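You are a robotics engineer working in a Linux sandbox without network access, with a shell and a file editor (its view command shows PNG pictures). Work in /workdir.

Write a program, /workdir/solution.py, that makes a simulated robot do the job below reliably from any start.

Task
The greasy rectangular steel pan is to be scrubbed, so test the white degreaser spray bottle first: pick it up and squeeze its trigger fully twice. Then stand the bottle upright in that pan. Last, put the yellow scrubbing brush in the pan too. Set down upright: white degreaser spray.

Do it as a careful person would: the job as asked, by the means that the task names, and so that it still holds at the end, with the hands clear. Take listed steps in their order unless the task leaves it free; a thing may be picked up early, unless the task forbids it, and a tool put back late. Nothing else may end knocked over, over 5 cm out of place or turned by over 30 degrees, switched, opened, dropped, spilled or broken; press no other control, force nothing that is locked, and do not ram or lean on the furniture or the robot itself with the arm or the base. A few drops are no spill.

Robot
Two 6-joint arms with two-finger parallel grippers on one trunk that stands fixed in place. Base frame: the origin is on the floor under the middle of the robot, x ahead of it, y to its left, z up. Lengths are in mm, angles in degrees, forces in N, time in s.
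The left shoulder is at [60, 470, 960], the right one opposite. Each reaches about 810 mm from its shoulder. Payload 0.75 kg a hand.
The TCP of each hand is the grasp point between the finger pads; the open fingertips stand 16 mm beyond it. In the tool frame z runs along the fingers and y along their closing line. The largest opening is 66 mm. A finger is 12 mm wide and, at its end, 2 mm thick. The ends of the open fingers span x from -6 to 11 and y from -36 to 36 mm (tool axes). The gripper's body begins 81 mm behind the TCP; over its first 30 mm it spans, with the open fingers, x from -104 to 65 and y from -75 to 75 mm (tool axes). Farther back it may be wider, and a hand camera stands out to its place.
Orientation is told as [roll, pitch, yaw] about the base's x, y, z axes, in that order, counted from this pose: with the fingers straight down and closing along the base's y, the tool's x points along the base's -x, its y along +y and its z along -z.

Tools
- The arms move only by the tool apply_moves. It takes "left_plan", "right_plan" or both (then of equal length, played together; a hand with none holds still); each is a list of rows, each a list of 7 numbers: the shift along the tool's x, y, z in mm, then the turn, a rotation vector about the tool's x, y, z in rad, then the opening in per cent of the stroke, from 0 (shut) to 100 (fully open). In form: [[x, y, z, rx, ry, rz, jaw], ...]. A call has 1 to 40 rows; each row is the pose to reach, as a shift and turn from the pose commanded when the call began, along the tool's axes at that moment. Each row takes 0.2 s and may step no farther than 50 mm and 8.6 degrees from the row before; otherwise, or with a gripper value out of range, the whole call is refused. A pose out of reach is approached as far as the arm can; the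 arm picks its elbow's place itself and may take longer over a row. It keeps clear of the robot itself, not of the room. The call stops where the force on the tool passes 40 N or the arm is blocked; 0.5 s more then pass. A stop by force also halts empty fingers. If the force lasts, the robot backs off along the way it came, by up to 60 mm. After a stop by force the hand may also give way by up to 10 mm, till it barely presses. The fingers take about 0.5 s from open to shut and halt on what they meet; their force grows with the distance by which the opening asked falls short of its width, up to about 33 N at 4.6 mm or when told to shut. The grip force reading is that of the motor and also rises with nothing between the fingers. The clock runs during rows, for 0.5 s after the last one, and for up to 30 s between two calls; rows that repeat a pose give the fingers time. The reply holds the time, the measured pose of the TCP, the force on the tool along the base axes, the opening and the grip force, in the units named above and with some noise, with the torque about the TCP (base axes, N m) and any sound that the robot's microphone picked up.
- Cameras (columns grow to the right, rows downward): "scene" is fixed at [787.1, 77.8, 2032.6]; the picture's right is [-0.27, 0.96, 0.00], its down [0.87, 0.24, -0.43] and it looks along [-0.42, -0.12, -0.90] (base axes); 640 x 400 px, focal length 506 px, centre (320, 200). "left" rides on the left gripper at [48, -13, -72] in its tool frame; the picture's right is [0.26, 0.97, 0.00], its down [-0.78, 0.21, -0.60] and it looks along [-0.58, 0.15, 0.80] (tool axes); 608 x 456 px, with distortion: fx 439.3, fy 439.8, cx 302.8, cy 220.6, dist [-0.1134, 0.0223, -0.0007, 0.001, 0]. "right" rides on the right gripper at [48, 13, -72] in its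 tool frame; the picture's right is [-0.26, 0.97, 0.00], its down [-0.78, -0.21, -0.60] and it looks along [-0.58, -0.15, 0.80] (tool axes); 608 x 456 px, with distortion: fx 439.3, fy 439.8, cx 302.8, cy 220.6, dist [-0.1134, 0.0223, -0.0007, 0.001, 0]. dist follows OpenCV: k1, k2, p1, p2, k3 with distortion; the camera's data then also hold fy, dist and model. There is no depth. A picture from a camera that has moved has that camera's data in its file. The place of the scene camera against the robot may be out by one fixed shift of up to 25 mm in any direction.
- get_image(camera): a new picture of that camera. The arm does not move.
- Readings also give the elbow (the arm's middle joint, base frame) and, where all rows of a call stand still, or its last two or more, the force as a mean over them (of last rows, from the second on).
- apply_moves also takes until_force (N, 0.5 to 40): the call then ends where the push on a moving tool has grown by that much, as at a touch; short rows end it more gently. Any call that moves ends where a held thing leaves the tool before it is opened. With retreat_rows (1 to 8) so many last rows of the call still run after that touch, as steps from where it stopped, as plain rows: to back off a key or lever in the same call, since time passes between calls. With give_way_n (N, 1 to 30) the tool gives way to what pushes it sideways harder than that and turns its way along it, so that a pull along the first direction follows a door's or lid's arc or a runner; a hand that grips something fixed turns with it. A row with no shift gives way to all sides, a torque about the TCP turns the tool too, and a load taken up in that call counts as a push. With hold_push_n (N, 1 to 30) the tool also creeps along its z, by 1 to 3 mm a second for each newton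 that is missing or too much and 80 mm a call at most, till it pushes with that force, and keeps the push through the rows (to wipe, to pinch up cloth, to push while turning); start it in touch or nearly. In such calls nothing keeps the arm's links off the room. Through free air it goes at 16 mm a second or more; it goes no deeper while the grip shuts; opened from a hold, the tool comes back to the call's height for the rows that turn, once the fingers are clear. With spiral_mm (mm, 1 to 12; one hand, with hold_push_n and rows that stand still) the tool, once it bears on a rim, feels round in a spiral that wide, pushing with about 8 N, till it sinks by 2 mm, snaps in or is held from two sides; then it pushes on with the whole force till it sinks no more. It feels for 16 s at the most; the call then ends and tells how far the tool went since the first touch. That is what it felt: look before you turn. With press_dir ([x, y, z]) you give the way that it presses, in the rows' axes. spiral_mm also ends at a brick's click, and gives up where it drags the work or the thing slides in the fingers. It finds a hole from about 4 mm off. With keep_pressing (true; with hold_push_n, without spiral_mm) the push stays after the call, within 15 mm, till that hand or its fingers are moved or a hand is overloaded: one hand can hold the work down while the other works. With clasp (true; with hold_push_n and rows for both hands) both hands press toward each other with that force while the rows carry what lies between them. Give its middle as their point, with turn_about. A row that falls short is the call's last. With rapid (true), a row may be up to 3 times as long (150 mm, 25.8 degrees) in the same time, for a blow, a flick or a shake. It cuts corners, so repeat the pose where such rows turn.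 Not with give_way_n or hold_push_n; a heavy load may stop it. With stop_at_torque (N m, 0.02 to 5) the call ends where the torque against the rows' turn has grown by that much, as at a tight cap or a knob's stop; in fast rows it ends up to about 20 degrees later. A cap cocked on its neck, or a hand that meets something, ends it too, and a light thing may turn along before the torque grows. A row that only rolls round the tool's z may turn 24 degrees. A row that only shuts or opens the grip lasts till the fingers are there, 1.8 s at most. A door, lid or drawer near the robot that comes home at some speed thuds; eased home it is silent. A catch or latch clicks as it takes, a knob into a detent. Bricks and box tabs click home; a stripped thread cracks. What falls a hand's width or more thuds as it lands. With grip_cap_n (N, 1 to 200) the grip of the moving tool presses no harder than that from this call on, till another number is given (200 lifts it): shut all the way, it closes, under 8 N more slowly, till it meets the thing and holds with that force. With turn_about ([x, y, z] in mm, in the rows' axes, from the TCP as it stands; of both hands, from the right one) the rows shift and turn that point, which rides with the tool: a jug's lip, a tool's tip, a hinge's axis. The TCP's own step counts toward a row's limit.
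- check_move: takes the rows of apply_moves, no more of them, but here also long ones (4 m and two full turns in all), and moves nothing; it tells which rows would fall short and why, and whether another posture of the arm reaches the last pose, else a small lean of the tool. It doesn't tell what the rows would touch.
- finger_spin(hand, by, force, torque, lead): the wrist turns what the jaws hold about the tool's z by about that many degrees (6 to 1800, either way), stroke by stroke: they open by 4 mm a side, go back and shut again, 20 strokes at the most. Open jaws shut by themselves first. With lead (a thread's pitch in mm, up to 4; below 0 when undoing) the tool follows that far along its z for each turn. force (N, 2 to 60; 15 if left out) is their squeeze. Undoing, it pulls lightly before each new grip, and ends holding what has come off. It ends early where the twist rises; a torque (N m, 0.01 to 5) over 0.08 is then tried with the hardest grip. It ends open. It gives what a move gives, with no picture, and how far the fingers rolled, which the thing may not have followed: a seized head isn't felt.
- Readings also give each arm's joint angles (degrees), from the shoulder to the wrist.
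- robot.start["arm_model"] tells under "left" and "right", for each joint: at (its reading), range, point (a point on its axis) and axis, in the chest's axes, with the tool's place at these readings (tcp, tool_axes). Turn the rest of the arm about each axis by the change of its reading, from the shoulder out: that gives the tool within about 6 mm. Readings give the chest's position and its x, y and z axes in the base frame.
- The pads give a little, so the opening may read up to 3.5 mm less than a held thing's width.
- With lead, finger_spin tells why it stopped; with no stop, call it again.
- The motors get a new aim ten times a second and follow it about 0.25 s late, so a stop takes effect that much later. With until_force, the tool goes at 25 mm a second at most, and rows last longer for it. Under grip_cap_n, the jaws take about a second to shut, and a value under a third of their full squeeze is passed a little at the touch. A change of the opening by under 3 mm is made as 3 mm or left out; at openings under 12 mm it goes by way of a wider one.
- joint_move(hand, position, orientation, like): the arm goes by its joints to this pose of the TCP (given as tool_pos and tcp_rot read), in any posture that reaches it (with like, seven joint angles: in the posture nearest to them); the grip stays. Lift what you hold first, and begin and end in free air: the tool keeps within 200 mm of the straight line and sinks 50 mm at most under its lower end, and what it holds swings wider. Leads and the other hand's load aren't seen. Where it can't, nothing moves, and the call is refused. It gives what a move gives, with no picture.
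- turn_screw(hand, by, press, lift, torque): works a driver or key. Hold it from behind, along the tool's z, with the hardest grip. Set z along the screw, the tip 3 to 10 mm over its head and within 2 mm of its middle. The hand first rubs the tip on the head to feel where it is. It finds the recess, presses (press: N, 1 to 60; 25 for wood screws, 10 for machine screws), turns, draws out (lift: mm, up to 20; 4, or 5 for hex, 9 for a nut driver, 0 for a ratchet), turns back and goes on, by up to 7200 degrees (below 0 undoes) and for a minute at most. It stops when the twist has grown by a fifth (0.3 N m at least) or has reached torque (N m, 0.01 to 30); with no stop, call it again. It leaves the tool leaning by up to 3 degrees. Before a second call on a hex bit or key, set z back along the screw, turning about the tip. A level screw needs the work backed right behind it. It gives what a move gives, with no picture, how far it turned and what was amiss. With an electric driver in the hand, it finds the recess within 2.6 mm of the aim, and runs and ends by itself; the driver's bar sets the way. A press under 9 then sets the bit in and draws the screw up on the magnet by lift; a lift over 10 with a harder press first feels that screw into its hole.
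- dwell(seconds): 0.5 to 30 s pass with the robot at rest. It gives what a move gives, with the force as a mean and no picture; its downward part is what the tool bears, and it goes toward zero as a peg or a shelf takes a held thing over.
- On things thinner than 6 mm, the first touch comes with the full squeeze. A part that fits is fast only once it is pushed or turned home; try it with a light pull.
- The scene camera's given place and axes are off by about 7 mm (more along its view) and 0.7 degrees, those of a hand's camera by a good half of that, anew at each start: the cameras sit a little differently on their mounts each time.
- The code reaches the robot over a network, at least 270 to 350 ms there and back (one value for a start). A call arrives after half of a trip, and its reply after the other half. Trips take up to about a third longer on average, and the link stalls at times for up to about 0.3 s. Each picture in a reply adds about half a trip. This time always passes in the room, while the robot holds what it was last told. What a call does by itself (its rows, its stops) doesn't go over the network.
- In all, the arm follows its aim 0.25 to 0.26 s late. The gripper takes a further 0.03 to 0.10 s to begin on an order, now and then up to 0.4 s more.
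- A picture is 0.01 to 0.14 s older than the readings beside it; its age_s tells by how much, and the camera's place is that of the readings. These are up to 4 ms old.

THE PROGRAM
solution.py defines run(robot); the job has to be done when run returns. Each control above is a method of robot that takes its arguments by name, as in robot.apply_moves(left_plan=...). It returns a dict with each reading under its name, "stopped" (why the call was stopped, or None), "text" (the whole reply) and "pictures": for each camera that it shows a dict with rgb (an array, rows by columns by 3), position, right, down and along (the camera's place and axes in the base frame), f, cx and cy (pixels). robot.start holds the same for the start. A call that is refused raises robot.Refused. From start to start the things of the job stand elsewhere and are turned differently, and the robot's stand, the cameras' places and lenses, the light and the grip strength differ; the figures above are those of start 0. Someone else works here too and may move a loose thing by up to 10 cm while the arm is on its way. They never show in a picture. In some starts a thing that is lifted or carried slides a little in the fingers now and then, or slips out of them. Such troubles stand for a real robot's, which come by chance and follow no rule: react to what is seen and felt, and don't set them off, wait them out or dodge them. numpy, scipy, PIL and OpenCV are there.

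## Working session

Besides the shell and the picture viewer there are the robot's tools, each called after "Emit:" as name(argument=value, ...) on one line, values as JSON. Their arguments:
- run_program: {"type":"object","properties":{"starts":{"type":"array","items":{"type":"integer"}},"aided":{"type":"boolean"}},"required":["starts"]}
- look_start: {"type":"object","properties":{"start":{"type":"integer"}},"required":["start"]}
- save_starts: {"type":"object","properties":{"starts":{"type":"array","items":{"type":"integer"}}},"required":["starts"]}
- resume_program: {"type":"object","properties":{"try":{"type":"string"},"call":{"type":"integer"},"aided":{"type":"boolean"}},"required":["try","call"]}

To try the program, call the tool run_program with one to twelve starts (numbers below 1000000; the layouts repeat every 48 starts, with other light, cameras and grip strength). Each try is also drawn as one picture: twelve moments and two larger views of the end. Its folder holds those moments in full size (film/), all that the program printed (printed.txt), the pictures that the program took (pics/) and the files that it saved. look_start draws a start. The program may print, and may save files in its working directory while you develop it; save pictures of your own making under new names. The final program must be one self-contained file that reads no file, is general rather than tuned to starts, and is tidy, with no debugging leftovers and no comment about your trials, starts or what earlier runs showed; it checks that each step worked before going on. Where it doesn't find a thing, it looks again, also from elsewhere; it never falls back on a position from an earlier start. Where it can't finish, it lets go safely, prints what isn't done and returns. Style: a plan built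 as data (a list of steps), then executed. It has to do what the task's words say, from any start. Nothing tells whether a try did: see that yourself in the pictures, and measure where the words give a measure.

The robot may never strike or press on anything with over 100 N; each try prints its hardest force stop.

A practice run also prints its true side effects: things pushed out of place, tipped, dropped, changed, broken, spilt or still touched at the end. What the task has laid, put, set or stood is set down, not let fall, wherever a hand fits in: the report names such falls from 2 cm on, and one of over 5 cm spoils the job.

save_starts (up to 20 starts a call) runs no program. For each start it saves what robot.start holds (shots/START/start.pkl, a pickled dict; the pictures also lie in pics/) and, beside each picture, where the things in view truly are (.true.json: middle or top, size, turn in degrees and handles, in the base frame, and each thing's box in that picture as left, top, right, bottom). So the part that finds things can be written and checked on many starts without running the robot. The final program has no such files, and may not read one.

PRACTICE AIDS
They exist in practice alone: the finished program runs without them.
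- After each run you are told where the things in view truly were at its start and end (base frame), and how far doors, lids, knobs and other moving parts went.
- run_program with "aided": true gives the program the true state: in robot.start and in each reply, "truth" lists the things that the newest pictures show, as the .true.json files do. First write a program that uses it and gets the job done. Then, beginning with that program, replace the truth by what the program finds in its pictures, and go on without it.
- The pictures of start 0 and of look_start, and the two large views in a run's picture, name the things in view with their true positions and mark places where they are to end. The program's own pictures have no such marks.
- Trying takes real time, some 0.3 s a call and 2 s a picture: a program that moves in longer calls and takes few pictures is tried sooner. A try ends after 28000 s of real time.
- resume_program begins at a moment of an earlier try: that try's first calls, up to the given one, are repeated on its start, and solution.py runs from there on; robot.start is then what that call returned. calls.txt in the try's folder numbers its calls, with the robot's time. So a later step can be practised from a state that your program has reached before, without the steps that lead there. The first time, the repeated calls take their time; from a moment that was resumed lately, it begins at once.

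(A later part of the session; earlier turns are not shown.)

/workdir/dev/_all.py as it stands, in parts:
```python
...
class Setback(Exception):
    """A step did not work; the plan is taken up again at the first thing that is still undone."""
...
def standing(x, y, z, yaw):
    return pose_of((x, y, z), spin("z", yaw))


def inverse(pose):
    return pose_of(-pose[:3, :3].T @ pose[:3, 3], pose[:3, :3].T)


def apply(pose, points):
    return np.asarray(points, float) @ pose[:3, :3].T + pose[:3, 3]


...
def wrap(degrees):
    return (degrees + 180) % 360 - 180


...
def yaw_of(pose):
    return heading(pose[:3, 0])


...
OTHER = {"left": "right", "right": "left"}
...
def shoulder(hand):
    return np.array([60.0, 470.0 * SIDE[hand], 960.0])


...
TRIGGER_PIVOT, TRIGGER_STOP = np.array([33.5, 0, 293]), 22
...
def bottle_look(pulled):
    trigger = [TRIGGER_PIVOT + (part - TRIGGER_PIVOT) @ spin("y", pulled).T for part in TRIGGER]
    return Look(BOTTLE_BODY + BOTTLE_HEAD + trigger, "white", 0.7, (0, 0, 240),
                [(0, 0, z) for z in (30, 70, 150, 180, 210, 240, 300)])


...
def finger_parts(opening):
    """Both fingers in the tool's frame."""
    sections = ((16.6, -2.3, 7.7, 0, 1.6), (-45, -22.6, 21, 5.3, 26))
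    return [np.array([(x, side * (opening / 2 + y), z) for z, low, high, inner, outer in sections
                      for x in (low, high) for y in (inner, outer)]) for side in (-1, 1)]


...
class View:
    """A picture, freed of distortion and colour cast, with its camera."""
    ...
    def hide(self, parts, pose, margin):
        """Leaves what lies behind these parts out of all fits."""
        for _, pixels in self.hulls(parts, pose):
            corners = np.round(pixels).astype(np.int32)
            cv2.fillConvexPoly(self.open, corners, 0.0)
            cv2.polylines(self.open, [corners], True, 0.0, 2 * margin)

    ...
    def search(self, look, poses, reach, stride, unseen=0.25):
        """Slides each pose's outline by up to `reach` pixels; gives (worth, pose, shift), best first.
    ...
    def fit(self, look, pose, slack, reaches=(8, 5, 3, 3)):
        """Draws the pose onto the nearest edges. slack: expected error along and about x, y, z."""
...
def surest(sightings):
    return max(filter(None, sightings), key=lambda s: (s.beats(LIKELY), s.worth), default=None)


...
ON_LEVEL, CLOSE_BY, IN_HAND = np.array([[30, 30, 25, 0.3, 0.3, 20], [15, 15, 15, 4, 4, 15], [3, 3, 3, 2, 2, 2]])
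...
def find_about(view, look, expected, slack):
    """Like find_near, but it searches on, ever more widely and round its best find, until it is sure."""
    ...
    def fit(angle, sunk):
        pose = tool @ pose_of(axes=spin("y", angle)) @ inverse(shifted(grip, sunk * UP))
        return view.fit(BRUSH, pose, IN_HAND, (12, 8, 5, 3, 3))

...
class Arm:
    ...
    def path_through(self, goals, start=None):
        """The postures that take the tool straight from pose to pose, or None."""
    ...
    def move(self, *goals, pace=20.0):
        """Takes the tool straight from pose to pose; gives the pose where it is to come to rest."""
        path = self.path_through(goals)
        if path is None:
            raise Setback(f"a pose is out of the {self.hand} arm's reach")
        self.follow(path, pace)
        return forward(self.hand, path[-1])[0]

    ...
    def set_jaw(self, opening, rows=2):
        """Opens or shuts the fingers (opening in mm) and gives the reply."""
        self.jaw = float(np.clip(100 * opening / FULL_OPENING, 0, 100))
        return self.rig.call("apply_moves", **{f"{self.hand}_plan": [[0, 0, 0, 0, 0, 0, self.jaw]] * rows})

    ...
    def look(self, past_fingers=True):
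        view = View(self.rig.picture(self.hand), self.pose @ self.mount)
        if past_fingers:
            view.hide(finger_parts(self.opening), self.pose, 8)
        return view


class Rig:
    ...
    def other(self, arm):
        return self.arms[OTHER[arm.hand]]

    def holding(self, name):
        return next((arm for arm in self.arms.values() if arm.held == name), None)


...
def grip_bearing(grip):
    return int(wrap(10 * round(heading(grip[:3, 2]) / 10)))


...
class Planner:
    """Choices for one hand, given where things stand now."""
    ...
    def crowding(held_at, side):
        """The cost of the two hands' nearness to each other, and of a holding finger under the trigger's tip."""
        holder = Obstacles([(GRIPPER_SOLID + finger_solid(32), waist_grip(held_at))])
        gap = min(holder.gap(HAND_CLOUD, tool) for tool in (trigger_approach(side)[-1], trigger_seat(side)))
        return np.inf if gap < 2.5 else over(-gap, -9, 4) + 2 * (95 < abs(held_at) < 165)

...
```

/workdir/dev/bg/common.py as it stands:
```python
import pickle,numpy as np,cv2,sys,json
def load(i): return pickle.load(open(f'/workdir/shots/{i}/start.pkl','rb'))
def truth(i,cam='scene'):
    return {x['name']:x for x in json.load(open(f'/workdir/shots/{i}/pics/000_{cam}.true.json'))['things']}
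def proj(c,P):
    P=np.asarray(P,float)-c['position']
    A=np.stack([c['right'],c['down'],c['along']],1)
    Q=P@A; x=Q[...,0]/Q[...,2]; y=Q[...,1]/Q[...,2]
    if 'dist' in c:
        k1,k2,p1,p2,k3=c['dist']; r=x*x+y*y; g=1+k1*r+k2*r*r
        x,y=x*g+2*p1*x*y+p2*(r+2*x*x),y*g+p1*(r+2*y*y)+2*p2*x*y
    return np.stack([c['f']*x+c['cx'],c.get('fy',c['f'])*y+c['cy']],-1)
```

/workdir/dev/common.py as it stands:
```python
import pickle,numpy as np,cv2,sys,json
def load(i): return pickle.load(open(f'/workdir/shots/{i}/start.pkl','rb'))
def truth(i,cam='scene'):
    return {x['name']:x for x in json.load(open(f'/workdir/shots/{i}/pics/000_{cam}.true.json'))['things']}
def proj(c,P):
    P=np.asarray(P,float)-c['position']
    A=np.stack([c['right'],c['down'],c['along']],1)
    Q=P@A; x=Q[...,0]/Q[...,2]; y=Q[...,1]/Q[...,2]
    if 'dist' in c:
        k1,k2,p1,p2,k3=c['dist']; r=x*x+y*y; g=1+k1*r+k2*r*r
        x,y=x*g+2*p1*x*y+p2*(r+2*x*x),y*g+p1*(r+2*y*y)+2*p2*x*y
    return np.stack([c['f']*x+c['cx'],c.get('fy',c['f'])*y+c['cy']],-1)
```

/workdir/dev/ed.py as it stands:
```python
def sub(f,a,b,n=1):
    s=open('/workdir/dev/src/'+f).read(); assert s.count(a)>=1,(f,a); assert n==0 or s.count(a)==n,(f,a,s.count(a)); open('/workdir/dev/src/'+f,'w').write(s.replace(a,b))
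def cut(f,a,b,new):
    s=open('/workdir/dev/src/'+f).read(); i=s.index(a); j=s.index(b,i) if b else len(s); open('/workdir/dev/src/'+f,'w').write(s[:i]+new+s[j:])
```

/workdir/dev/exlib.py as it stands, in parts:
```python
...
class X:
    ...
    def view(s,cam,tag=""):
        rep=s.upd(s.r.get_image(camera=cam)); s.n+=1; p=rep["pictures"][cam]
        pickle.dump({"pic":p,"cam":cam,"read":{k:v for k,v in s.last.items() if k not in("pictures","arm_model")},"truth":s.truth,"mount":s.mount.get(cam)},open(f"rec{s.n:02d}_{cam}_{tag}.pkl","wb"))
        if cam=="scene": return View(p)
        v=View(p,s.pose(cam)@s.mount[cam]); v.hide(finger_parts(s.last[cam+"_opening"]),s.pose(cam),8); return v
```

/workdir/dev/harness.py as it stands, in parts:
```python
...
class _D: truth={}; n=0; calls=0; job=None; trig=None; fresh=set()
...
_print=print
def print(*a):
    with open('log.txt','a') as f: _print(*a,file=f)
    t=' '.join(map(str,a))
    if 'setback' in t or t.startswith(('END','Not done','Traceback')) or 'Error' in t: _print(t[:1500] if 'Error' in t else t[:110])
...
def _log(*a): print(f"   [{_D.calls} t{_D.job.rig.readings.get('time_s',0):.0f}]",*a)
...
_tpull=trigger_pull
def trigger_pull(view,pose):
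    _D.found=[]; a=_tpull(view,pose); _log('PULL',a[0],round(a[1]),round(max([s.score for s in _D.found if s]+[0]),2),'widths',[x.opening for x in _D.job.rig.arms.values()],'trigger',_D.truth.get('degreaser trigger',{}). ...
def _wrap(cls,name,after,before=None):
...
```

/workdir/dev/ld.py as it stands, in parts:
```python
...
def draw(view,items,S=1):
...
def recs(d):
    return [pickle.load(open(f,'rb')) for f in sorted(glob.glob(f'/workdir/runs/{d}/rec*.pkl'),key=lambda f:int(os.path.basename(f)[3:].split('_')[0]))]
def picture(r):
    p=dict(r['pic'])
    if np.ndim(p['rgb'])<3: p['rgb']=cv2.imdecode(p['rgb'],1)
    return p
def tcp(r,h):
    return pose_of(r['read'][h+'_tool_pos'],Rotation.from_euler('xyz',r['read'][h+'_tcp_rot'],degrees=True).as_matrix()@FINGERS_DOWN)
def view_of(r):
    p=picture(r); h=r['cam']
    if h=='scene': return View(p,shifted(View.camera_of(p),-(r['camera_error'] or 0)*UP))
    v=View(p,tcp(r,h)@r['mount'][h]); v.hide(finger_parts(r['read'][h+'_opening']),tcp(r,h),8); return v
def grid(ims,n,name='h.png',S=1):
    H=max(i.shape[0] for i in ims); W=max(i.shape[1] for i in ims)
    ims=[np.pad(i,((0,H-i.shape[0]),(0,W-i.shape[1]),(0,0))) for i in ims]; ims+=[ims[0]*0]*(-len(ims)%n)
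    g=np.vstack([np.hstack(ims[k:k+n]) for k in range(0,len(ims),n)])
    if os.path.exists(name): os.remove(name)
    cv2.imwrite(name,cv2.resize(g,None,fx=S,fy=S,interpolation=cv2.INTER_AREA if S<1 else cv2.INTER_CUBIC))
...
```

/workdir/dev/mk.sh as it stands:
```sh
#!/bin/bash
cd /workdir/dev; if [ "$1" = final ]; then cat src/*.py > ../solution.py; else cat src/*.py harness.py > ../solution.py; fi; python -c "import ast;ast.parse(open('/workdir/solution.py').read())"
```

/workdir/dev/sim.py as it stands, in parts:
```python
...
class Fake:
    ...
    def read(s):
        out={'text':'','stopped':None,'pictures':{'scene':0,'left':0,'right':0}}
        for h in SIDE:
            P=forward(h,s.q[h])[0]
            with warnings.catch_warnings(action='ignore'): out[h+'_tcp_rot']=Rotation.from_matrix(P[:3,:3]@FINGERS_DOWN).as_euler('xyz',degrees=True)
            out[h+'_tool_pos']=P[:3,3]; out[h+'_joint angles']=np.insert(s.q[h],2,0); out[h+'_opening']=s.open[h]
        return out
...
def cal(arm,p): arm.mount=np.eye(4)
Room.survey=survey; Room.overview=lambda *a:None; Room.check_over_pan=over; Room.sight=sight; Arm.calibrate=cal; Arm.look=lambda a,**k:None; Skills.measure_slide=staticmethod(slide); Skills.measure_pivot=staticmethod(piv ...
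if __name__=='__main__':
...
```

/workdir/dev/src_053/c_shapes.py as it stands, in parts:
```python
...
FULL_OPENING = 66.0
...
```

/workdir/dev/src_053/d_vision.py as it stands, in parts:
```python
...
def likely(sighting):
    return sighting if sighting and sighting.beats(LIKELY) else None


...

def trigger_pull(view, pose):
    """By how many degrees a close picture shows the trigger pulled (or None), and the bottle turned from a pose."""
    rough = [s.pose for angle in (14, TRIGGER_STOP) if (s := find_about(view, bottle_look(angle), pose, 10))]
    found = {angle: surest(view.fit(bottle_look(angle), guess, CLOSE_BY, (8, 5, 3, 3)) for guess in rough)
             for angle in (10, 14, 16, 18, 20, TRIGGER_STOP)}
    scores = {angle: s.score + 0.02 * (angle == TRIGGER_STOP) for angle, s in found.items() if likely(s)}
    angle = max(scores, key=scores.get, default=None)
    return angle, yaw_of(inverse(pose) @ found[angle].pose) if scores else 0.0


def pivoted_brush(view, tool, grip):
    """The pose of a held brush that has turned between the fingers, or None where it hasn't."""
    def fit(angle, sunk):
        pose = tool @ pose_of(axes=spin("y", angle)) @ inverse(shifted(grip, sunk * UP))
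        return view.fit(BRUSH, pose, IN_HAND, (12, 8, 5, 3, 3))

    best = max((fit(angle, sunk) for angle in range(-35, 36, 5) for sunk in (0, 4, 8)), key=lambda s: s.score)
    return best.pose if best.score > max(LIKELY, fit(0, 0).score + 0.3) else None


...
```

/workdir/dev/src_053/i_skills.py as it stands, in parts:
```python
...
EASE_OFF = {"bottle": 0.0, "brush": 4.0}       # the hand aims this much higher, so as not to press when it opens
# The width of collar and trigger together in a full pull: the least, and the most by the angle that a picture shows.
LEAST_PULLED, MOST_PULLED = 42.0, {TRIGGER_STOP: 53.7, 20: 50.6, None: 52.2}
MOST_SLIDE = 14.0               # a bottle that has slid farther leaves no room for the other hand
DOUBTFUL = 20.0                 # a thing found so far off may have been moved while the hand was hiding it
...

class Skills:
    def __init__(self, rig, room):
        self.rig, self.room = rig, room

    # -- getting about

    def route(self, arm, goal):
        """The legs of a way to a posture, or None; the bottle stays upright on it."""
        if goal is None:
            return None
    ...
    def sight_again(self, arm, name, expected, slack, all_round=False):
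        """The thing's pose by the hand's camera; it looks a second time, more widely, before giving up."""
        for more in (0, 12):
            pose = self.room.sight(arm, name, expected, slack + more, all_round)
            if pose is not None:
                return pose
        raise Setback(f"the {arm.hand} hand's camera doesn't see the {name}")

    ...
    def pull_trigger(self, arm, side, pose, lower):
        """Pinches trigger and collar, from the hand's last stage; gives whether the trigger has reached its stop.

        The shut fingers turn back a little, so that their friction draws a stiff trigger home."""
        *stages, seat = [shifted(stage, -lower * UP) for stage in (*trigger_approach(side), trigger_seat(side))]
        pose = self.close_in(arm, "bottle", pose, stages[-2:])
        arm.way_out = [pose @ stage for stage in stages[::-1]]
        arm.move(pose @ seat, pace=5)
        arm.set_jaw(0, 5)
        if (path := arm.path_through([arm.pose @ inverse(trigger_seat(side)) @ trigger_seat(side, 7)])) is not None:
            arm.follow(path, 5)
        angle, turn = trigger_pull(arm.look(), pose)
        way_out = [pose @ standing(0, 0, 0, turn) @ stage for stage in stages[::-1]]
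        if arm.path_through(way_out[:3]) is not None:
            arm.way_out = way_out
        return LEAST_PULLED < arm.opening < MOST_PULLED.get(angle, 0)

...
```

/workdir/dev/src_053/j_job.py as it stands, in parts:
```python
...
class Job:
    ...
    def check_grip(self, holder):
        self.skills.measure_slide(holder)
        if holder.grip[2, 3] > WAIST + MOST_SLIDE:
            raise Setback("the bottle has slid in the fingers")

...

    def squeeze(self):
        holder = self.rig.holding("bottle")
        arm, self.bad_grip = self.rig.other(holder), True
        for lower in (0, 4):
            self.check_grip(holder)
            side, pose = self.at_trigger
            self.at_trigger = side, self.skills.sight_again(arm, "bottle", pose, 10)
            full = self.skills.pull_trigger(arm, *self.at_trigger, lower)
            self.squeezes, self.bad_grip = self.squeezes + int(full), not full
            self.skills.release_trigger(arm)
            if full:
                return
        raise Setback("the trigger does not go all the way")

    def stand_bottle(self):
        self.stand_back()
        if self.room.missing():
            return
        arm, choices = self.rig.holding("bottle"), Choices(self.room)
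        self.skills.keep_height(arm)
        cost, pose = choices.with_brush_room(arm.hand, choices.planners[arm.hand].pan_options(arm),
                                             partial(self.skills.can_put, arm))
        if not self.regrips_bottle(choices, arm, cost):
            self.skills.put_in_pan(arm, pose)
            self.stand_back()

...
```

```bash
cd /workdir; grep -v "brush sc\|brushlook\|survey" runs/053_start8101/log.txt | cut -c1-190; grep -H "PULL\|SHUT" runs/0[1-4]*/log.txt | head -5;  grep -H "PULL" runs/0[1-4]*/log.txt | wc -l
```

```text
take the hands out of the view
find the pan, the bottle and the brush
pick up the bottle
   [6 t10] pick right bottle bearing -150 dip -8
   [12 t24] #3 r bottle sc 0.73 seen 0.40 col 0.80 d [  7.7 -23.8   3.9] dyaw -1 tilt 0.4 tcp [103.4  43.  207.1]
   [14 t27] #4 r bottle sc 0.71 seen 0.38 col 0.87 d [-1.  -0.6 -1.3] dyaw -0 tilt 0.3 tcp [111.6  65.4 209.5]
   [17 t33] #6 r bottle sc 0.67 seen 0.38 col 0.84 d [ 0.6  0.3 -0.1] dyaw 0 tilt 0.2 tcp [ 66.3  39.6 211.3]
   [19 t37] #7 r bottle sc 0.68 seen 0.68 col 0.81 d [-0.1 -0.5 -1.5] dyaw -0 tilt 0.1 tcp [ 36.   19.5 209.8]
   [21 t41] #8 r bottle sc 0.82 seen 0.45 col 1.00 d [ 0.7 -0.1  0.2] dyaw -0 tilt 0.2 tcp [ -3.5  -1.6 209.4]
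   [27 t49] picked right bottle open 31.9 grip [ -4.6  -2.  209.1] bias [  7.9 -24.7   1.2] true [ 443.9 -220.7  909. ] yaw -139 tilt 1
bring the free hand to the trigger
   [30 t64] carried to [380.6 -48.5 917.3] yaw 180 err 1.1 open 31.9 q [ 65.   8. 113.  46. -51. -39.]
   [36 t72] #14 l bottle sc 0.81 seen 0.42 col 1.00 d [ 1.  -0.4 -1.5] dyaw 0 tilt 2.0 tcp [105.9 -95.7 275. ]
   [38 t74] #15 l bottle sc 0.81 seen 0.43 col 1.00 d [-1.5 -1.8 -0. ] dyaw 0 tilt 2.0 tcp [107.5 -94.6 270.3]
   [40 t78] #16 l bottle sc 0.86 seen 0.36 col 1.00 d [-0.2  0.1 -1.4] dyaw 0 tilt 2.1 tcp [ 73.2 -58.6 277.5]
   [42 t81] #17 l bottle sc 0.83 seen 0.45 col 1.00 d [ 0.2 -0.1 -0.9] dyaw 0 tilt 2.1 tcp [ 51.7 -34.1 271. ]
   [44 t85] #18 l bottle sc 0.72 seen 0.57 col 1.00 d [-0.1  0.5 -0.8] dyaw -0 tilt 1.8 tcp [ 34.  -15.4 261.5]
squeeze the trigger fully
   [46 t85] #20 l bottle sc 0.71 seen 0.57 col 1.00 d [-0.2  0.2 -0.6] dyaw -0 tilt 1.8 tcp [ 33.9 -15.2 262.1]
   [48 t89] #21 l bottle sc 0.65 seen 0.45 col 1.00 d [ 0.2  0.3 -0.4] dyaw 0 tilt 2.2 tcp [ 14.3   1.6 252.6]
   [51 t108] TEXT apply_moves ['heard: click']
   [52 t110] SHUT 44.0 true [367.7 -51.2 907. ] yaw 151 tilt 4 trigger 22.0
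   [55 t114] PULL None 0 0.36 widths [40.6, 30.5] trigger 22.0 true [367.7 -50.1 908. ] yaw 152 tilt 3
   [60 t138] SLIDE bottle grip [ -9.6  -6.  208.4] turn 0 open 30.5 true [371.7 -53.2 905. ] yaw 151 tilt 3
   [61 t138] #27 l bottle sc 0.72 seen 0.46 col 1.00 d [-5.5 -2.4 -2.6] dyaw -29 tilt 5.6 tcp [ 33.3  -1.2 262.7]
   [64 t152] #28 l bottle sc 0.57 seen 0.56 col 0.82 d [ 0.4  0.7 -0.8] dyaw -0 tilt 5.1 tcp [ 34.9 -14.6 261.7]
   [66 t156] #29 l bottle sc 0.49 seen 0.44 col 0.46 d [ 0.7 -0.2  0.7] dyaw 1 tilt 5.2 tcp [ 15.2   0.5 247.9]
   [68 t164] TEXT apply_moves ['heard: click']
   [69 t167] SHUT 45.9 true [364.  -53.1 904. ] yaw 128 tilt 5 trigger 22.0
   [72 t170] PULL 22 -23 0.52 widths [43.1, 29.7] trigger 22.0 true [362.  -52.1 902. ] yaw 128 tilt 5
squeeze the trigger fully again
   [76 t181] #34 l bottle sc 0.65 seen 0.58 col 1.00 d [-1.4 -1.1 -3.3] dyaw -24 tilt 6.0 tcp [ 34.5 -20.4 258.7]
   [78 t185] #35 l bottle sc 0.64 seen 0.49 col 1.00 d [-0.5  0.4 -0.3] dyaw 0 tilt 6.0 tcp [ 14.3   2.6 258.9]
  setback: a pose is out of the left arm's reach
bring the free hand to the trigger
   [86 t209] carried to [321.5 -68.3 917.3] yaw -150 err 1.2 open 29.7 q [ 55.  -3. 127.  -8. -43.   6.]
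   [94 t224] touch 4.1 xy [-0.3 -0.9] open 29.7 true [317.  -77.5 855. ] yaw 157 tilt 3
pick up the bottle
   [102 t246] pick left bottle bearing 80 dip -8
   [108 t253] #40 l bottle sc 0.71 seen 0.40 col 1.00 d [ 3.3 -3.9  3.3] dyaw -53 tilt 2.0 tcp [  88.5 -119.1  207.3]
   [110 t258] #41 l bottle sc 0.70 seen 0.37 col 1.00 d [-1.9  2.9 -3.7] dyaw -53 tilt 2.3 tcp [ 85.2 -94.8 210.8]
  setback: the bottle is turned otherwise than it seemed
pick up the bottle
   [115 t268] pick right bottle bearing -60 dip -8
   [121 t281] #44 r bottle sc 0.67 seen 0.52 col 1.00 d [ 0.6 -0.9  1.9] dyaw 2 tilt 0.3 tcp [-61.5 114.4 207.5]
   [123 t284] #45 r bottle sc 0.68 seen 0.42 col 1.00 d [-1.1  0.8  0.4] dyaw 2 tilt 0.1 tcp [-62.5 115.9 207.9]
   [125 t289] #46 r bottle sc 0.67 seen 0.38 col 1.00 d [ 0.8 -1.9 -2.3] dyaw -0 tilt 0.3 tcp [-36.5  64.5 212.4]
   [127 t293] #47 r bottle sc 0.71 seen 0.61 col 1.00 d [ 0.3  0.3 -0.6] dyaw -0 tilt 0.1 tcp [-20.7  36.1 210.6]
   [129 t297] #48 r bottle sc 0.68 seen 0.51 col 1.00 d [0.5 0.7 0.1] dyaw -0 tilt 0.0 tcp [  1.9  -1.4 209.7]
   [135 t305] picked right bottle open 32.2 grip [  1.8  -3.2 209.4] bias [  8.8 -25.6   0.6] true [312.  -84.5 908. ] yaw 157 tilt 1
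bring the free hand to the trigger
   [138 t313] carried to [ 332.4 -100.3  915.8] yaw 160 err 1.3 open 32.2 q [ 30.   7. 114. -73. -77.  56.]
   [144 t321] #54 l bottle sc 0.84 seen 0.44 col 1.00 d [ 2.8  0.5 -1.2] dyaw -0 tilt 1.5 tcp [109.8 -92.5 271.5]
   [146 t324] #55 l bottle sc 0.84 seen 0.43 col 1.00 d [-1.2 -0.5  0.4] dyaw -0 tilt 1.3 tcp [107.1 -92.9 270.8]
   [148 t327] #56 l bottle sc 0.78 seen 0.47 col 1.00 d [-0.6  0.9 -0.9] dyaw -0 tilt 1.5 tcp [ 73.3 -57.1 275.7]
   [150 t330] #57 l bottle sc 0.72 seen 0.46 col 1.00 d [ 0.2 -0.1 -0.4] dyaw -0 tilt 1.4 tcp [ 53.1 -34.2 269.6]
   [152 t334] #58 l bottle sc 0.68 seen 0.56 col 0.81 d [ 0.5  0.1 -0.5] dyaw 0 tilt 1.4 tcp [ 33.8 -15.3 261.3]
squeeze the trigger fully again
   [154 t334] #60 l bottle sc 0.67 seen 0.56 col 0.87 d [-0.3  0.2 -0.6] dyaw -0 tilt 1.4 tcp [ 33.5 -15.2 262. ]
   [156 t339] #61 l bottle sc 0.65 seen 0.45 col 0.66 d [ 0.4 -0.3  0.5] dyaw 0 tilt 1.6 tcp [ 13.7   1.1 252.2]
   [159 t350] TEXT apply_moves ['heard: click']
   [160 t353] SHUT 50.4 true [334.  -97.4 911. ] yaw 158 tilt 2 trigger 22.0
   [163 t356] PULL 22 4 0.57 widths [50.4, 31.9] trigger 22.0 true [332.2 -97.8 909. ] yaw 164 tilt 2
stand the bottle upright in the pan
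   [173 t386] route right 2 legs
   [177 t400] carried to [320.3  94.3 997.7] yaw 130 err 2.2 open 31.9 q [ 63.  14.  87. -20. -21.  20.]
   [178 t400] over pan sc 0.92 seen 0.57 bias [ 10.7 -23.4   0.6] believed [-77.7 -49.4 142.1] true [321.5  90.3 996. ] yaw 134 tilt 0 inpan [ 76.1  49.6 141. ]
   [180 t404] over pan sc 0.93 seen 0.59 bias [ 10.2 -23.7   0.6] believed [-68.6 -39.  138.5] true [329.5 103.3 992. ] yaw 134 tilt 1 inpan [ 66.4  37.8 137. ]
   [193 t428] touch 0.8 xy [-0.1 -0. ] open 31.9 true [327.5 103.3 859. ] yaw 134 tilt 0 inpan [68.4 37.5  4. ]
pick up the brush
   [202 t446] pick right brush bearing 0 dip 74
   [218 t474] picked right brush open 21.8 grip [-3.8 -0.7 69.1] bias [ 10.8 -24.    0.1] true [ 361. -368.  990.] yaw 26 tilt 1
put the brush in the pan
   [221 t485] carried to [349.8 -98.5 915. ] yaw -30 err 1.3 open 21.8 q [ 59.  22.  75. -16.  83.  92.]
   [230 t500] touch -1.5 xy [0.8 0.8] open 21.8 true [ 351. -101.  855.] yaw -30 tilt 0
pick up the brush
   [239 t518] pick left brush bearing 0 dip 60
   [239 t518] route left 2 legs
  setback: the left hand's camera doesn't see the brush
   [255 t550] route left 2 legs
pick up the brush
   [262 t560] pick right brush bearing 0 dip 60
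   [281 t594] picked right brush open 22.1 grip [-4.4 -1.  68.8] bias [  8.8 -25.1  -0.7] true [ 425. -146.  992.] yaw -32 tilt 0
put the brush in the pan
   [284 t602] carried to [349.7 -99.5 912.8] yaw -30 err 1.7 open 22.1 q [ 65.  22.  80. -31.  81. 102.]
   [293 t618] touch -1.2 xy [1.1 0.7] open 22.1 true [ 352. -102.  855.] yaw -30 tilt 0
pick up the brush
   [302 t638] pick left brush bearing 0 dip 60
   [302 t638] route left 2 legs
   [322 t670] picked left brush open 22.7 grip [-3.3 -1.4 70.8] bias [  7.6 -27.1  -2.7] true [ 355. -106.  988.] yaw -29 tilt 15
put the brush in the pan
   [322 t670] route left 3 legs
   [327 t696] carried to [465.5 161.4 992. ] yaw -81 err 2.1 open 22.7 q [ 27.  16.  73.  28.  74. -58.]
   [328 t696] over pan sc 0.76 seen 0.52 bias [ 13.1 -21.6  -2.7] believed [ 73.2  -5.6 139.7] true [465. 161. 992.] yaw -83 tilt 1 inpan [-75.8  -0.5 137. ]
   [343 t724] touch 0.6 xy [ 1.5 -0.6] open 22.7 true [472. 168. 859.] yaw -83 tilt 0 inpan [-83.7  -6.4   4. ]
take the hands clear and look the work over
The job is done.
END calls 352 pics 112 t 741.5 cpu 92
runs/019_start0/log.txt:   [39 t88] SHUT 50.2 true [362.3  52.5 977. ] yaw 44 tilt 2 inpan [ 65.9 -23.3 122. ] trigger 22.0
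runs/019_start0/log.txt:   [48 t115] SHUT 50.2 true [363.3  52.5 975. ] yaw 44 tilt 2 inpan [ 65.1 -22.8 120. ] trigger 22.0
runs/019_start1/log.txt:   [40 t86] SHUT 51.0 true [ 325.9 -100.7  897. ] yaw 62 tilt 1 trigger 21.3
runs/019_start1/log.txt:   [50 t125] SHUT 50.5 true [325.9 -99.7 895. ] yaw 62 tilt 1 trigger 21.8
runs/019_start2/log.txt:   [36 t78] SHUT 50.2 true [339.9  -4.8 916. ] yaw -20 tilt 8 trigger 22.0
153
```

```bash
cd /workdir; grep -H -A2 "SHUT" runs/0[1-5]*/log.txt | python -c "
import sys,re,collections
rows=[];cur=None
for l in sys.stdin:
    m=re.search(r'runs/(\d+)_start(\d+).*SHUT (\S+) .*trigger (\S+)',l)
    if m and m[4]!='None': cur=[m[1],m[2],float(m[3]),float(m[4]),'']; rows.append(cur); continue
    if cur and 'PULL' in l: cur[4]=re.sub(r' true.*','',l.split('PULL')[1].strip())
print(len(rows))
for r in rows:
    if r[3]<21.3 or r[2]>52 or r[2]<47 or (r[4] and not r[4].startswith('22')): print(*r)
"
```

```text
291
032 45 52.9 20.0 
032 46 50.9 20.1 
034 45 52.9 20.0 
034 45 53.8 18.4 
034 45 54.0 17.7 
034 45 51.0 19.7 
036 2028 56.8 12.6 
036 2028 57.1 13.4 
036 2028 57.1 13.4 
036 2028 57.1 13.5 
036 2028 56.4 13.4 
036 2028 57.1 13.6 
036 2028 56.8 13.8 
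036 2028 56.8 13.7 
036 2028 56.8 13.7 
036 2028 56.8 13.7 
036 2028 55.8 13.8 
036 2028 57.5 13.9 
036 2028 56.4 13.8 
036 2028 56.1 14.7 
036 2028 56.8 11.4 
036 2028 57.5 11.6 
036 2028 59.2 6.9 
036 2028 58.8 6.9 
038 2028 57.1 13.8 
038 2028 56.4 13.7 
038 2028 46.9 22.0 
040 3033 47.2 22.0 None [0.15, 0.19, 0.19, 0.28, 0.34, 0.2]
040 3041 47.1 22.0 None [0.18, 0.19, 0.16, 0.11, 0.14, 0.13]
041 4058 49.9 22.0 20 0.5774126700476396
041 4061 46.8 22.0 22 0.6255246117109795
042 5046 47.5 22.0 20 0.58688442603575
042 5052 50.3 22.0 20 0.6302583286679186
043 5052 50.3 22.0 20 0.6454862397269892
043 6045 46.7 22.0 22 0.5670257945228087
048 8016 49.9 22.0 20 0.5930562821967911
048 8018 49.6 20.7 22 0.5811843614872821
051 8018 48.8 20.3 22 0.67 widths [30.4, 44.8] trigger 22.0
053 8082 50.8 21.1 22 3 0.64 widths [48.5, 31.4] trigger 22.0
053 8082 50.8 22.0 16 -9 0.6 widths [50.8, 31.4] trigger 22.0
053 8101 44.0 22.0 None 0 0.36 widths [40.6, 30.5] trigger 22.0
053 8101 45.9 22.0 22 -23 0.52 widths [43.1, 29.7] trigger 22.0
```

```bash
cd /workdir/dev; cat > t_p2.py <<'E'
from ld import *
import sys
np.set_printoptions(suppress=True,precision=2,linewidth=200)
ims=[]
for d,ks in (('053_start8101',(23,30)),('053_start8082',(31,38))):
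    R=recs(d); last=None
    for i,r in enumerate(R):
        h=r['cam']
        if h=='scene' or r['held'][OTHER[h]][0]!='bottle': continue
        if r['fits'] and r['fits'][-1][2] is not None: last=r; continue
        if r['read'][h+'_opening']<56 and last:
            pose=last['fits'][-1][2]; v=view_of(r)
            rough = [s.pose for angle in (14, TRIGGER_STOP) if (s := find_about(v, bottle_look(angle), pose, 10))]
            found = {angle: surest(v.fit(bottle_look(angle), guess, CLOSE_BY, (8, 5, 3, 3)) for guess in rough) for angle in (10, 14, 16, 18, 20, TRIGGER_STOP)}
            print(d,i+1,{a:(round(s.score,2),round(s.seen,2),round(yaw_of(inverse(pose)@s.pose))) for a,s in found.items()})
            a=max(found,key=lambda a:found[a].score)
            ims.append(draw(v,[(bottle_look(a).parts,found[a].pose)]))
grid(ims,3,S=0.8)
E
python t_p2.py
```

```text
053_start8101 23 {10: (0.38, 0.14, -7), 14: (0.36, 0.12, -8), 16: (0.3, 0.13, -8), 18: (0.33, 0.12, -8), 20: (0.33, 0.11, -7), 22: (0.36, 0.12, -6)}
053_start8101 31 {10: (0.08, 0.26, -25), 14: (0.47, 0.21, -24), 16: (0.28, 0.2, -24), 18: (0.14, 0.22, -24), 20: (0.13, 0.21, -24), 22: (0.5, 0.3, -23)}
053_start8101 63 {10: (0.47, 0.42, 5), 14: (0.46, 0.43, 5), 16: (0.46, 0.43, 5), 18: (0.45, 0.45, 5), 20: (0.53, 0.46, 5), 22: (0.55, 0.46, 4)}
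053_start8082 24 {10: (0.59, 0.26, -20), 14: (0.56, 0.28, 3), 16: (0.6, 0.27, -17), 18: (0.57, 0.29, -23), 20: (0.58, 0.31, 3), 22: (0.61, 0.31, 3)}
053_start8082 31 {10: (0.55, 0.31, -9), 14: (0.56, 0.3, -9), 16: (0.6, 0.32, -9), 18: (0.57, 0.33, -9), 20: (0.55, 0.32, -9), 22: (0.57, 0.34, -10)}
053_start8082 38 {10: (0.34, 0.21, 22), 14: (0.47, 0.31, 17), 16: (0.26, 0.23, 20), 18: (0.46, 0.32, 17), 20: (0.5, 0.33, 19), 22: (0.59, 0.33, 17)}
```

View /workdir/dev/h.png

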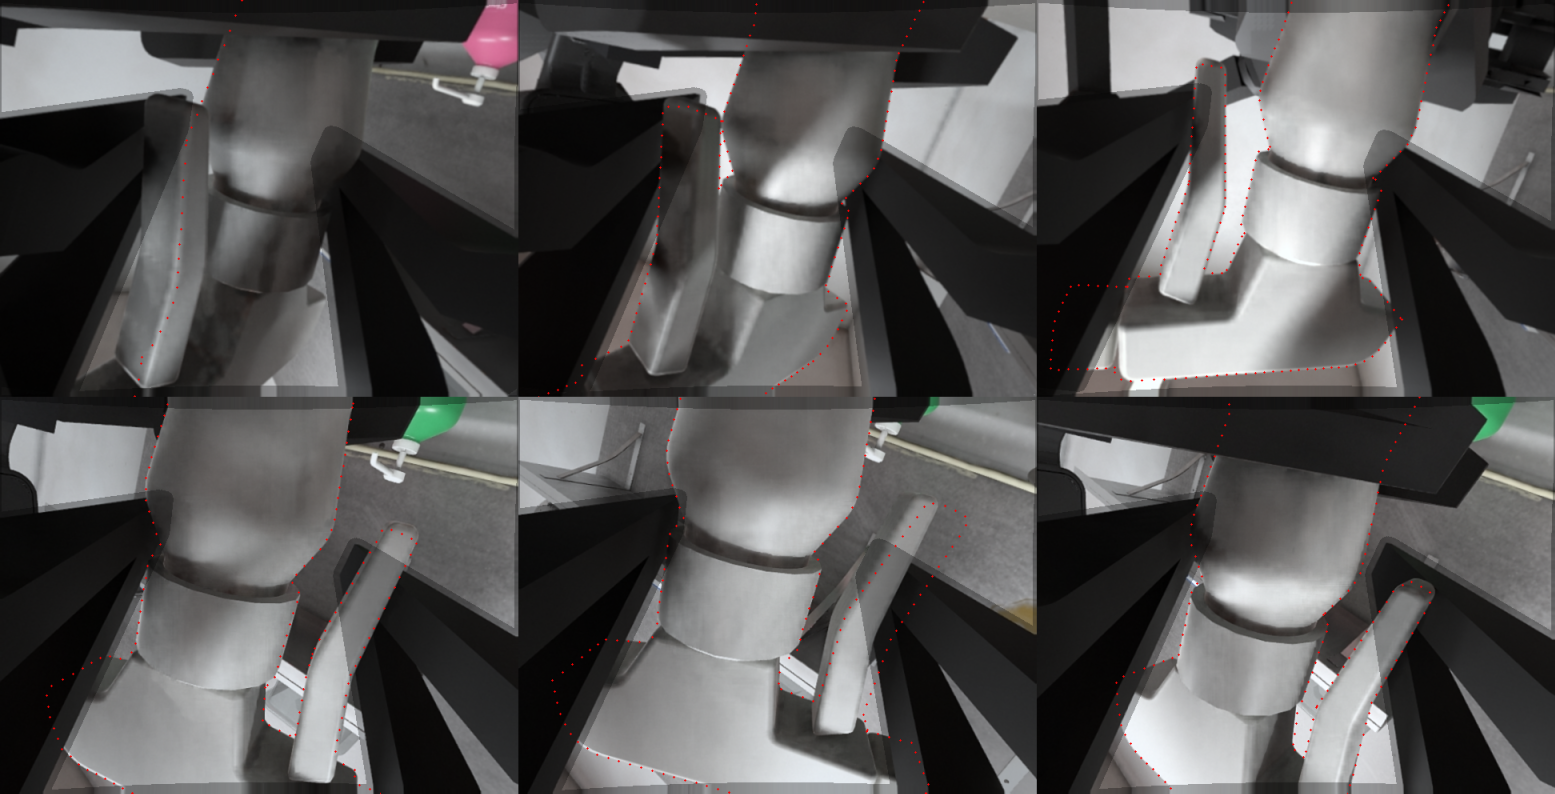

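```bash
cd /workdir/dev; cat > t_p3.py <<'E'
from ld import *
import sys
out=[]
for d in sorted(glob.glob('/workdir/runs/0[3-5]*_start*')):
    d=os.path.basename(d)
    if not glob.glob(f'/workdir/runs/{d}/rec*'): continue
    try: R=recs(d)
    except Exception as e: print(d,e); continue
    last=None
    for i,r in enumerate(R):
        h=r['cam']
        if h=='scene' or r['held'][OTHER[h]][0]!='bottle': continue
        if r['fits'] and r['fits'][-1][2] is not None: last=r; continue
        if r['read'][h+'_opening']<60.5 and last and not r['fits']:
            T=(R[i+1] if i+1<len(R) and R[i+1]['cam']=='scene' and R[i+1]['call']==r['call']+1 else r)['truth']
            if 'degreaser trigger' not in T: continue
            pose=last['fits'][-1][2]
            out.append(dict(d=d,i=i+1,r={k:r[k] for k in('pic','cam','read','mount')},pose=pose,true=T['degreaser trigger']['now'],dyaw=wrap(T['white degreaser spray']['yaw']-last['truth']['white degreaser spray']['yaw']),w=r['read'][h+'_opening'],side=np.sign(apply(inverse(pose),shoulder(h))[1])))
pickle.dump(out,open('pulls.pkl','wb')); print(len(out),[(o['d'],o['true'],o['w']) for o in out if o['true']<21.5])
import collections; print(collections.Counter(o['d'][:3] for o in out))
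E
python t_p3.py
```

```text
217 [('034_start45', 18.5, 53.8), ('034_start45', 18.5, 53.5), ('034_start45', 17.9, 54.0), ('034_start45', 17.9, 53.8), ('034_start45', 19.8, 51.0), ('034_start45', 19.8, 50.7), ('038_start2028', 13.8, 57.1), ('038_start2028', 13.7, 56.4), ('048_start8018', 20.7, 49.6)]
Counter({'053': 26, '041': 25, '040': 24, '042': 24, '043': 24, '044': 24, '051': 24, '046': 14, '045': 12, '034': 6, '048': 6, '035': 4, '038': 4})
```

```bash
cd /workdir/dev; cat > t_p4.py <<'E'
from ld import *
import sys,time
P=pickle.load(open('pulls.pkl','rb')); part=int(sys.argv[1]); res=[]
ANG=(6,10,14,16,18,20,22)
for o in P[part::2]:
    r=o['r']; h=r['cam']; pose=o['pose']; row={}
    for mask in (1,0):
        v=View(picture(r),tcp(r,h)@r['mount'][h])
        if mask: v.hide(finger_parts(o['w']),tcp(r,h),8)
        guesses=[pose,pose@standing(0,0,0,o['side']*22)]
        rough=[s.pose for g,a in ((pose,14),(pose,22),(guesses[1],22)) if (s:=find_about(v,bottle_look(a),g,10))]
        found={a:surest(v.fit(bottle_look(a),g,CLOSE_BY,(8,5,3,3)) for g in rough) for a in ANG}
        row[mask]={a:(s.score,s.seen,yaw_of(inverse(pose)@s.pose)) for a,s in found.items() if s}
    res.append((o['d'],o['i'],o['true'],o['dyaw'],o['w'],o['side'],row))
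    pickle.dump(res,open(f'p4_{part}.pkl','wb'))
E
(python t_p4.py 0 > /dev/null 2>&1 &); timeout 575 python t_p4.py 1; python -c "
import pickle; print([len(pickle.load(open(f'p4_{k}.pkl','rb'))) for k in (0,1)])"
```

```text
[107, 108]
```

```bash
cd /workdir/dev; sleep 15; cat > t_p5.py <<'E'
import pickle,numpy as np,collections
R=sum((pickle.load(open(f'p4_{k}.pkl','rb')) for k in (0,1)),[])
for mask in (1,0):
    c=collections.Counter(); ye=[]; marg=[]
    for d,i,true,dyaw,w,side,row in R:
        f=row[mask]
        if not f: c['none']+=1; continue
        a=max(f,key=lambda a:f[a][0]+0.02*(a==22)); sc,seen,y=f[a]
        if true>=21.5:
            c[a]+=1; ye.append(y-dyaw); marg.append(f[22][0]-max(f[k][0] for k in (6,10,14,16) if k in f))
            if a<20 or abs(y-dyaw)>5 or sc<0.42: print(' ',mask,d,i,true,w,'->',a,round(sc,2),round(seen,2),'yaw',round(y),round(dyaw))
        else: print('  PART',mask,d,i,true,w,'->',a,round(sc,2),round(seen,2),'yaw',round(y),round(dyaw))
    print(mask,c,np.percentile(np.abs(ye),[50,90,99]).round(1),np.percentile(marg,[1,5,25,50]).round(2))
E
python t_p5.py
```

```text
  PART 1 034_start45 9 18.5 53.8 -> 20 0.63 0.44 yaw 0 2
  PART 1 034_start45 15 17.9 54.0 -> 18 0.71 0.46 yaw 8 10
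  PART 1 034_start45 21 19.8 51.0 -> 20 0.75 0.42 yaw -1 1
  PART 1 038_start2028 4 13.8 57.1 -> 14 0.51 0.42 yaw -1 -2
  1 053_start8101 23 22.0 40.6 -> 22 0.37 0.1 yaw -24 -28
  PART 1 034_start45 11 18.5 53.5 -> 18 0.62 0.42 yaw 0 3
  PART 1 034_start45 17 17.9 53.8 -> 18 0.68 0.46 yaw 9 11
  PART 1 034_start45 23 19.8 50.7 -> 20 0.75 0.41 yaw -1 2
  PART 1 038_start2028 8 13.7 56.4 -> 14 0.6 0.45 yaw 1 0
  1 043_start6036 23 22.0 48.2 -> 22 0.62 0.32 yaw 16 1
  PART 1 048_start8018 45 20.7 49.6 -> 22 0.57 0.33 yaw -14 -16
1 Counter({22: 203, 20: 5}) [0.8 2.9 4.7] [-0.01  0.01  0.04  0.07]
  PART 0 034_start45 9 18.5 53.8 -> 18 0.52 0.58 yaw -1 2
  PART 0 034_start45 15 17.9 54.0 -> 18 0.64 0.58 yaw 8 10
  PART 0 034_start45 21 19.8 51.0 -> 20 0.6 0.55 yaw -1 1
  PART 0 038_start2028 4 13.8 57.1 -> 14 0.47 0.55 yaw -1 -2
  0 051_start8027 32 22.0 50.7 -> 22 0.59 0.32 yaw -58 5
  0 051_start8032 30 22.0 50.6 -> 18 0.58 0.33 yaw -59 7
  0 053_start8101 23 22.0 40.6 -> 10 0.17 0.12 yaw -38 -28
  PART 0 034_start45 11 18.5 53.5 -> 18 0.51 0.59 yaw 0 3
  PART 0 034_start45 17 17.9 53.8 -> 18 0.6 0.59 yaw 9 11
  PART 0 034_start45 23 19.8 50.7 -> 20 0.63 0.56 yaw -1 2
  PART 0 038_start2028 8 13.7 56.4 -> 14 0.5 0.6 yaw 1 0
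  0 038_start2028 17 22.0 46.9 -> 22 0.48 0.33 yaw -56 -3
  0 040_start2052 38 22.0 50.6 -> 22 0.51 0.36 yaw -63 0
  0 043_start6036 23 22.0 48.2 -> 22 0.55 0.5 yaw 16 1
  PART 0 048_start8018 45 20.7 49.6 -> 22 0.53 0.43 yaw -13 -16
  0 051_start8027 26 22.0 50.7 -> 6 0.55 0.34 yaw -59 4
  0 053_start8082 24 22.0 48.5 -> 22 0.63 0.44 yaw 0 7
0 Counter({22: 205, 18: 1, 10: 1, 6: 1}) [ 0.9  3.  63. ] [-0.01  0.06  0.1   0.13]
```

```bash
cd /workdir/dev; cat > t_p6.py <<'E'
import pickle,numpy as np,collections
R=sum((pickle.load(open(f'p4_{k}.pkl','rb')) for k in (0,1)),[])
rows=[]
for d,i,true,dyaw,w,side,row in R:
    f=row[1]; a=max(f,key=lambda a:f[a][0]+0.02*(a==22)); y=f[a][2]
    th=10+7*(d>='05')+side*y
    rows.append((th,w,true,d,a))
for lo in range(-10,50,5):
    v=[r for r in rows if lo<=r[0]<lo+5 and r[2]>=21.5]
    if v: print(lo,len(v),np.percentile([r[1] for r in v],[0,10,50,90,100]).round(1),[(r[1],r[2]) for r in rows if lo<=r[0]<lo+5 and r[2]<21.5])
print([(round(r[0]),r[1],r[3]) for r in rows if r[1]>51 and r[2]>21.5])
E
python t_p6.py
```

```text
-10 1 [48.2 48.2 48.2 48.2 48.2] []
5 40 [49.  49.1 50.6 50.8 50.8] [(53.8, 18.5), (51.0, 19.8), (50.7, 19.8), (56.4, 13.7)]
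10 126 [46.7 48.4 50.2 50.7 51. ] [(57.1, 13.8), (53.5, 18.5)]
15 24 [47.5 48.2 49.3 50.5 51. ] [(54.0, 17.9), (53.8, 17.9)]
20 9 [48.3 48.5 49.  49.4 49.5] [(49.6, 20.7)]
25 3 [46.8 46.9 47.1 47.2 47.2] []
30 2 [45.2 45.2 45.4 45.5 45.5] []
35 1 [44.8 44.8 44.8 44.8 44.8] []
40 2 [40.6 40.8 41.8 42.8 43.1] []
[]
```

```bash
cd /workdir/dev; grep -n "COLLAR" src/c_shapes.py | head -3; python - <<'E'
from ed import *
cut('d_vision.py','def trigger_pull','def pivoted_brush','''def trigger_pull(view, pose, side):
    """By how many degrees a close picture shows the trigger pulled (or None), and the bottle turned from a pose."""
    rough = [s.pose for angle, turn in ((14, 0), (TRIGGER_STOP, 0), (TRIGGER_STOP, 22 * side))
             if (s := find_about(view, bottle_look(angle), pose @ standing(0, 0, 0, turn), 10))]
    found = {angle: surest(view.fit(bottle_look(angle), guess, CLOSE_BY, (8, 5, 3, 3)) for guess in rough)
             for angle in (10, 14, 16, 18, 20, TRIGGER_STOP)}
    scores = {angle: s.score + 0.02 * (angle == TRIGGER_STOP) for angle, s in found.items() if likely(s)}
    angle = max(scores, key=scores.get, default=None)
    return angle, yaw_of(inverse(pose) @ found[angle].pose) if scores else 0.0


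''')
sub('i_skills.py','''# The width of collar and trigger together in a full pull: the least, and the most by the angle that a picture shows.
LEAST_PULLED, MOST_PULLED = 42.0, {TRIGGER_STOP: 53.7, 20: 50.6, None: 52.2}
''','')
sub('i_skills.py','''class Skills:
''','''def pulled_fully(width, angle, aslant):
    """Judges a pull by the width of collar and trigger together, and by the trigger's angle in a picture.

    The collar alone is under 37 mm wide; the two measure less in fingers that stand aslant to them."""
    most = {TRIGGER_STOP: 53.7, None: 52.2}.get(angle, 51.3 - 0.3 * max(aslant, 0))
    return 37 < width < most and (angle is None or angle > 14)


class Skills:
''')
cut('i_skills.py','        angle, turn = trigger_pull(',None,'''        angle, turn = trigger_pull(arm.look(), pose, side)
        way_out = [pose @ standing(0, 0, 0, turn) @ stage for stage in stages[::-1]]
        if arm.path_through(way_out[:3]) is not None:
            arm.way_out = way_out
        return pulled_fully(arm.opening, angle, side * turn)

    def release_trigger(self, arm, pose):
        """Lets the trigger spring back and takes the hand back to its last stage; gives the bottle's new pose."""
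        arm.set_jaw(FULL_OPENING, 3)
        arm.move(*arm.way_out[:2], pace=5)
        arm.way_out = arm.way_out[2:]
        pose, holder = self.sight_again(arm, "bottle", pose, 10), self.rig.other(arm)
        turn = yaw_of(inverse(self.room.pose("bottle", arm.hand)) @ pose)
        if abs(turn) > 10:      # the bottle has turned in the holding fingers
            holder.grip, holder.fresh = (standing(0, 0, 0, -turn) @ grip for grip in (holder.grip, holder.fresh))
        return pose

''')
cut('j_job.py','    def squeeze(self):','    def stand_bottle','''    def squeeze(self):
        holder = self.rig.holding("bottle")
        arm, self.bad_grip = self.rig.other(holder), True
        for lower in (0, 4):
            side, pose = self.at_trigger
            self.check_grip(holder)
            if Planner.crowding(grip_bearing(holder.grip), side) == np.inf:
                raise Setback("the trigger has turned too near the holding hand")
            full = self.skills.pull_trigger(arm, side, pose, lower)
            self.squeezes, self.bad_grip = self.squeezes + int(full), not full
            self.at_trigger = side, self.skills.release_trigger(arm, pose)
            if full:
                return
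        raise Setback("the trigger does not go all the way")

''')
s=open('harness.py').read()
s=s.replace("def trigger_pull(view,pose):","def trigger_pull(view,pose,side):").replace("_tpull(view,pose)","_tpull(view,pose,side)")
s=s.replace("_log('PULL',a[0]","_print('PULL',a[0],round(a[1]),[x.opening for x in _D.job.rig.arms.values()],_D.truth.get('degreaser trigger',{}).get('now')); _log('PULL',a[0]")
open('harness.py','w').write(s)
E
sed -i 's/A.trigger_pull=lambda v,p:(22,0.0)/A.trigger_pull=lambda v,p,s:(22,0.0)/' sim.py; python lint.py | grep -v shadows; python - <<'E'
from ld import *
for side in (1,-1):
    print(side,[(a,round(float(Planner.crowding(a,side)),1)) for a in range(-180,180,10)])
E
sed -n '/def close_in/,/return pose/p' src/i_skills.py
```

```text
7:COLLAR, COLLAR_RADIUS = 252.5, 16.4
unused in anywhere {'pose'}
once []
long [] lines 2297
1 [(-180, inf), (-170, inf), (-160, inf), (-150, inf), (-140, inf), (-130, inf), (-120, inf), (-110, inf), (-100, inf), (-90, inf), (-80, inf), (-70, inf), (-60, inf), (-50, inf), (-40, 1.8), (-30, 0.8), (-20, 0.0), (-10, 0.6), (0, 0.6), (10, 0.0), (20, 0.0), (30, 0.0), (40, 0.0), (50, 0.0), (60, 0.0), (70, 0.0), (80, 0.0), (90, 0.1), (100, 2.1), (110, 2.2), (120, 2.3), (130, 3.3), (140, inf), (150, 4.3), (160, inf), (170, inf)]
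-1 [(-180, inf), (-170, inf), (-160, inf), (-150, 4.3), (-140, inf), (-130, 3.3), (-120, 2.3), (-110, 2.2), (-100, 2.1), (-90, 0.1), (-80, 0.0), (-70, 0.0), (-60, 0.0), (-50, 0.0), (-40, 0.0), (-30, 0.0), (-20, 0.0), (-10, 0.0), (0, 0.6), (10, 0.6), (20, 0.0), (30, 0.8), (40, 1.8), (50, inf), (60, inf), (70, inf), (80, inf), (90, inf), (100, inf), (110, inf), (120, inf), (130, inf), (140, inf), (150, inf), (160, inf), (170, inf)]
    def close_in(self, arm, name, first, stages):
        """From the first stage on to the last, each time by a new look at the thing; gives its pose."""
        pose = first
        if distance(arm.pose, pose @ stages[0]) > 8:
            arm.move(pose @ stages[0], pace=8)
            pose = self.sight_again(arm, name, pose, 10)
        for k, stage in enumerate(stages[1:], 1):
            check_unmoved(name, pose, first)
            arm.way_out = [pose @ earlier for earlier in stages[k - 1::-1]]
            arm.move(pose @ stage, pace=max(5.0, 14.0 - 3 * k))
            pose = self.sight_again(arm, name, pose, 10)
        check_unmoved(name, pose, first)
        return pose
```

```bash
cd /workdir/dev; timeout 400 python sim.py "range(0,48,8)" 1; ./mk.sh; rm -rf src_054; cp -r src src_054
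```

```text
0 OK  14s (3, 'pan:r:None') 557 579 sing 0 rbo rbr pivot-22 | the brush has turned in the fingers*1;
8 OK  14s (4, 'pan:l:None') 538 574 sing 0 rbo rbr lbr pivot-22 | the brush has turned in the fingers*1;
16 OK  17s (8, 'bottle:l:None') 549 591 sing 0 rbo rbr pivot-22 | the brush has turned in the fingers*1;
24 OK  13s (6, 'bottle:l:None') 547 578 sing 0 rbo lbr pivot-22 | the brush has turned in the fingers*1;
32 OK  20s (8, 'bottle:l:None') 551 580 sing 0 moved pan rbo rbo rbr pivot-22 rbr | the brush has turned in the fingers*1;
40 OK  40s (7, 'pan:l:None') 502 572 sing 0 moved pan rbo slide rbo rbr lbr | the bottle has slid in the fingers*1;
```

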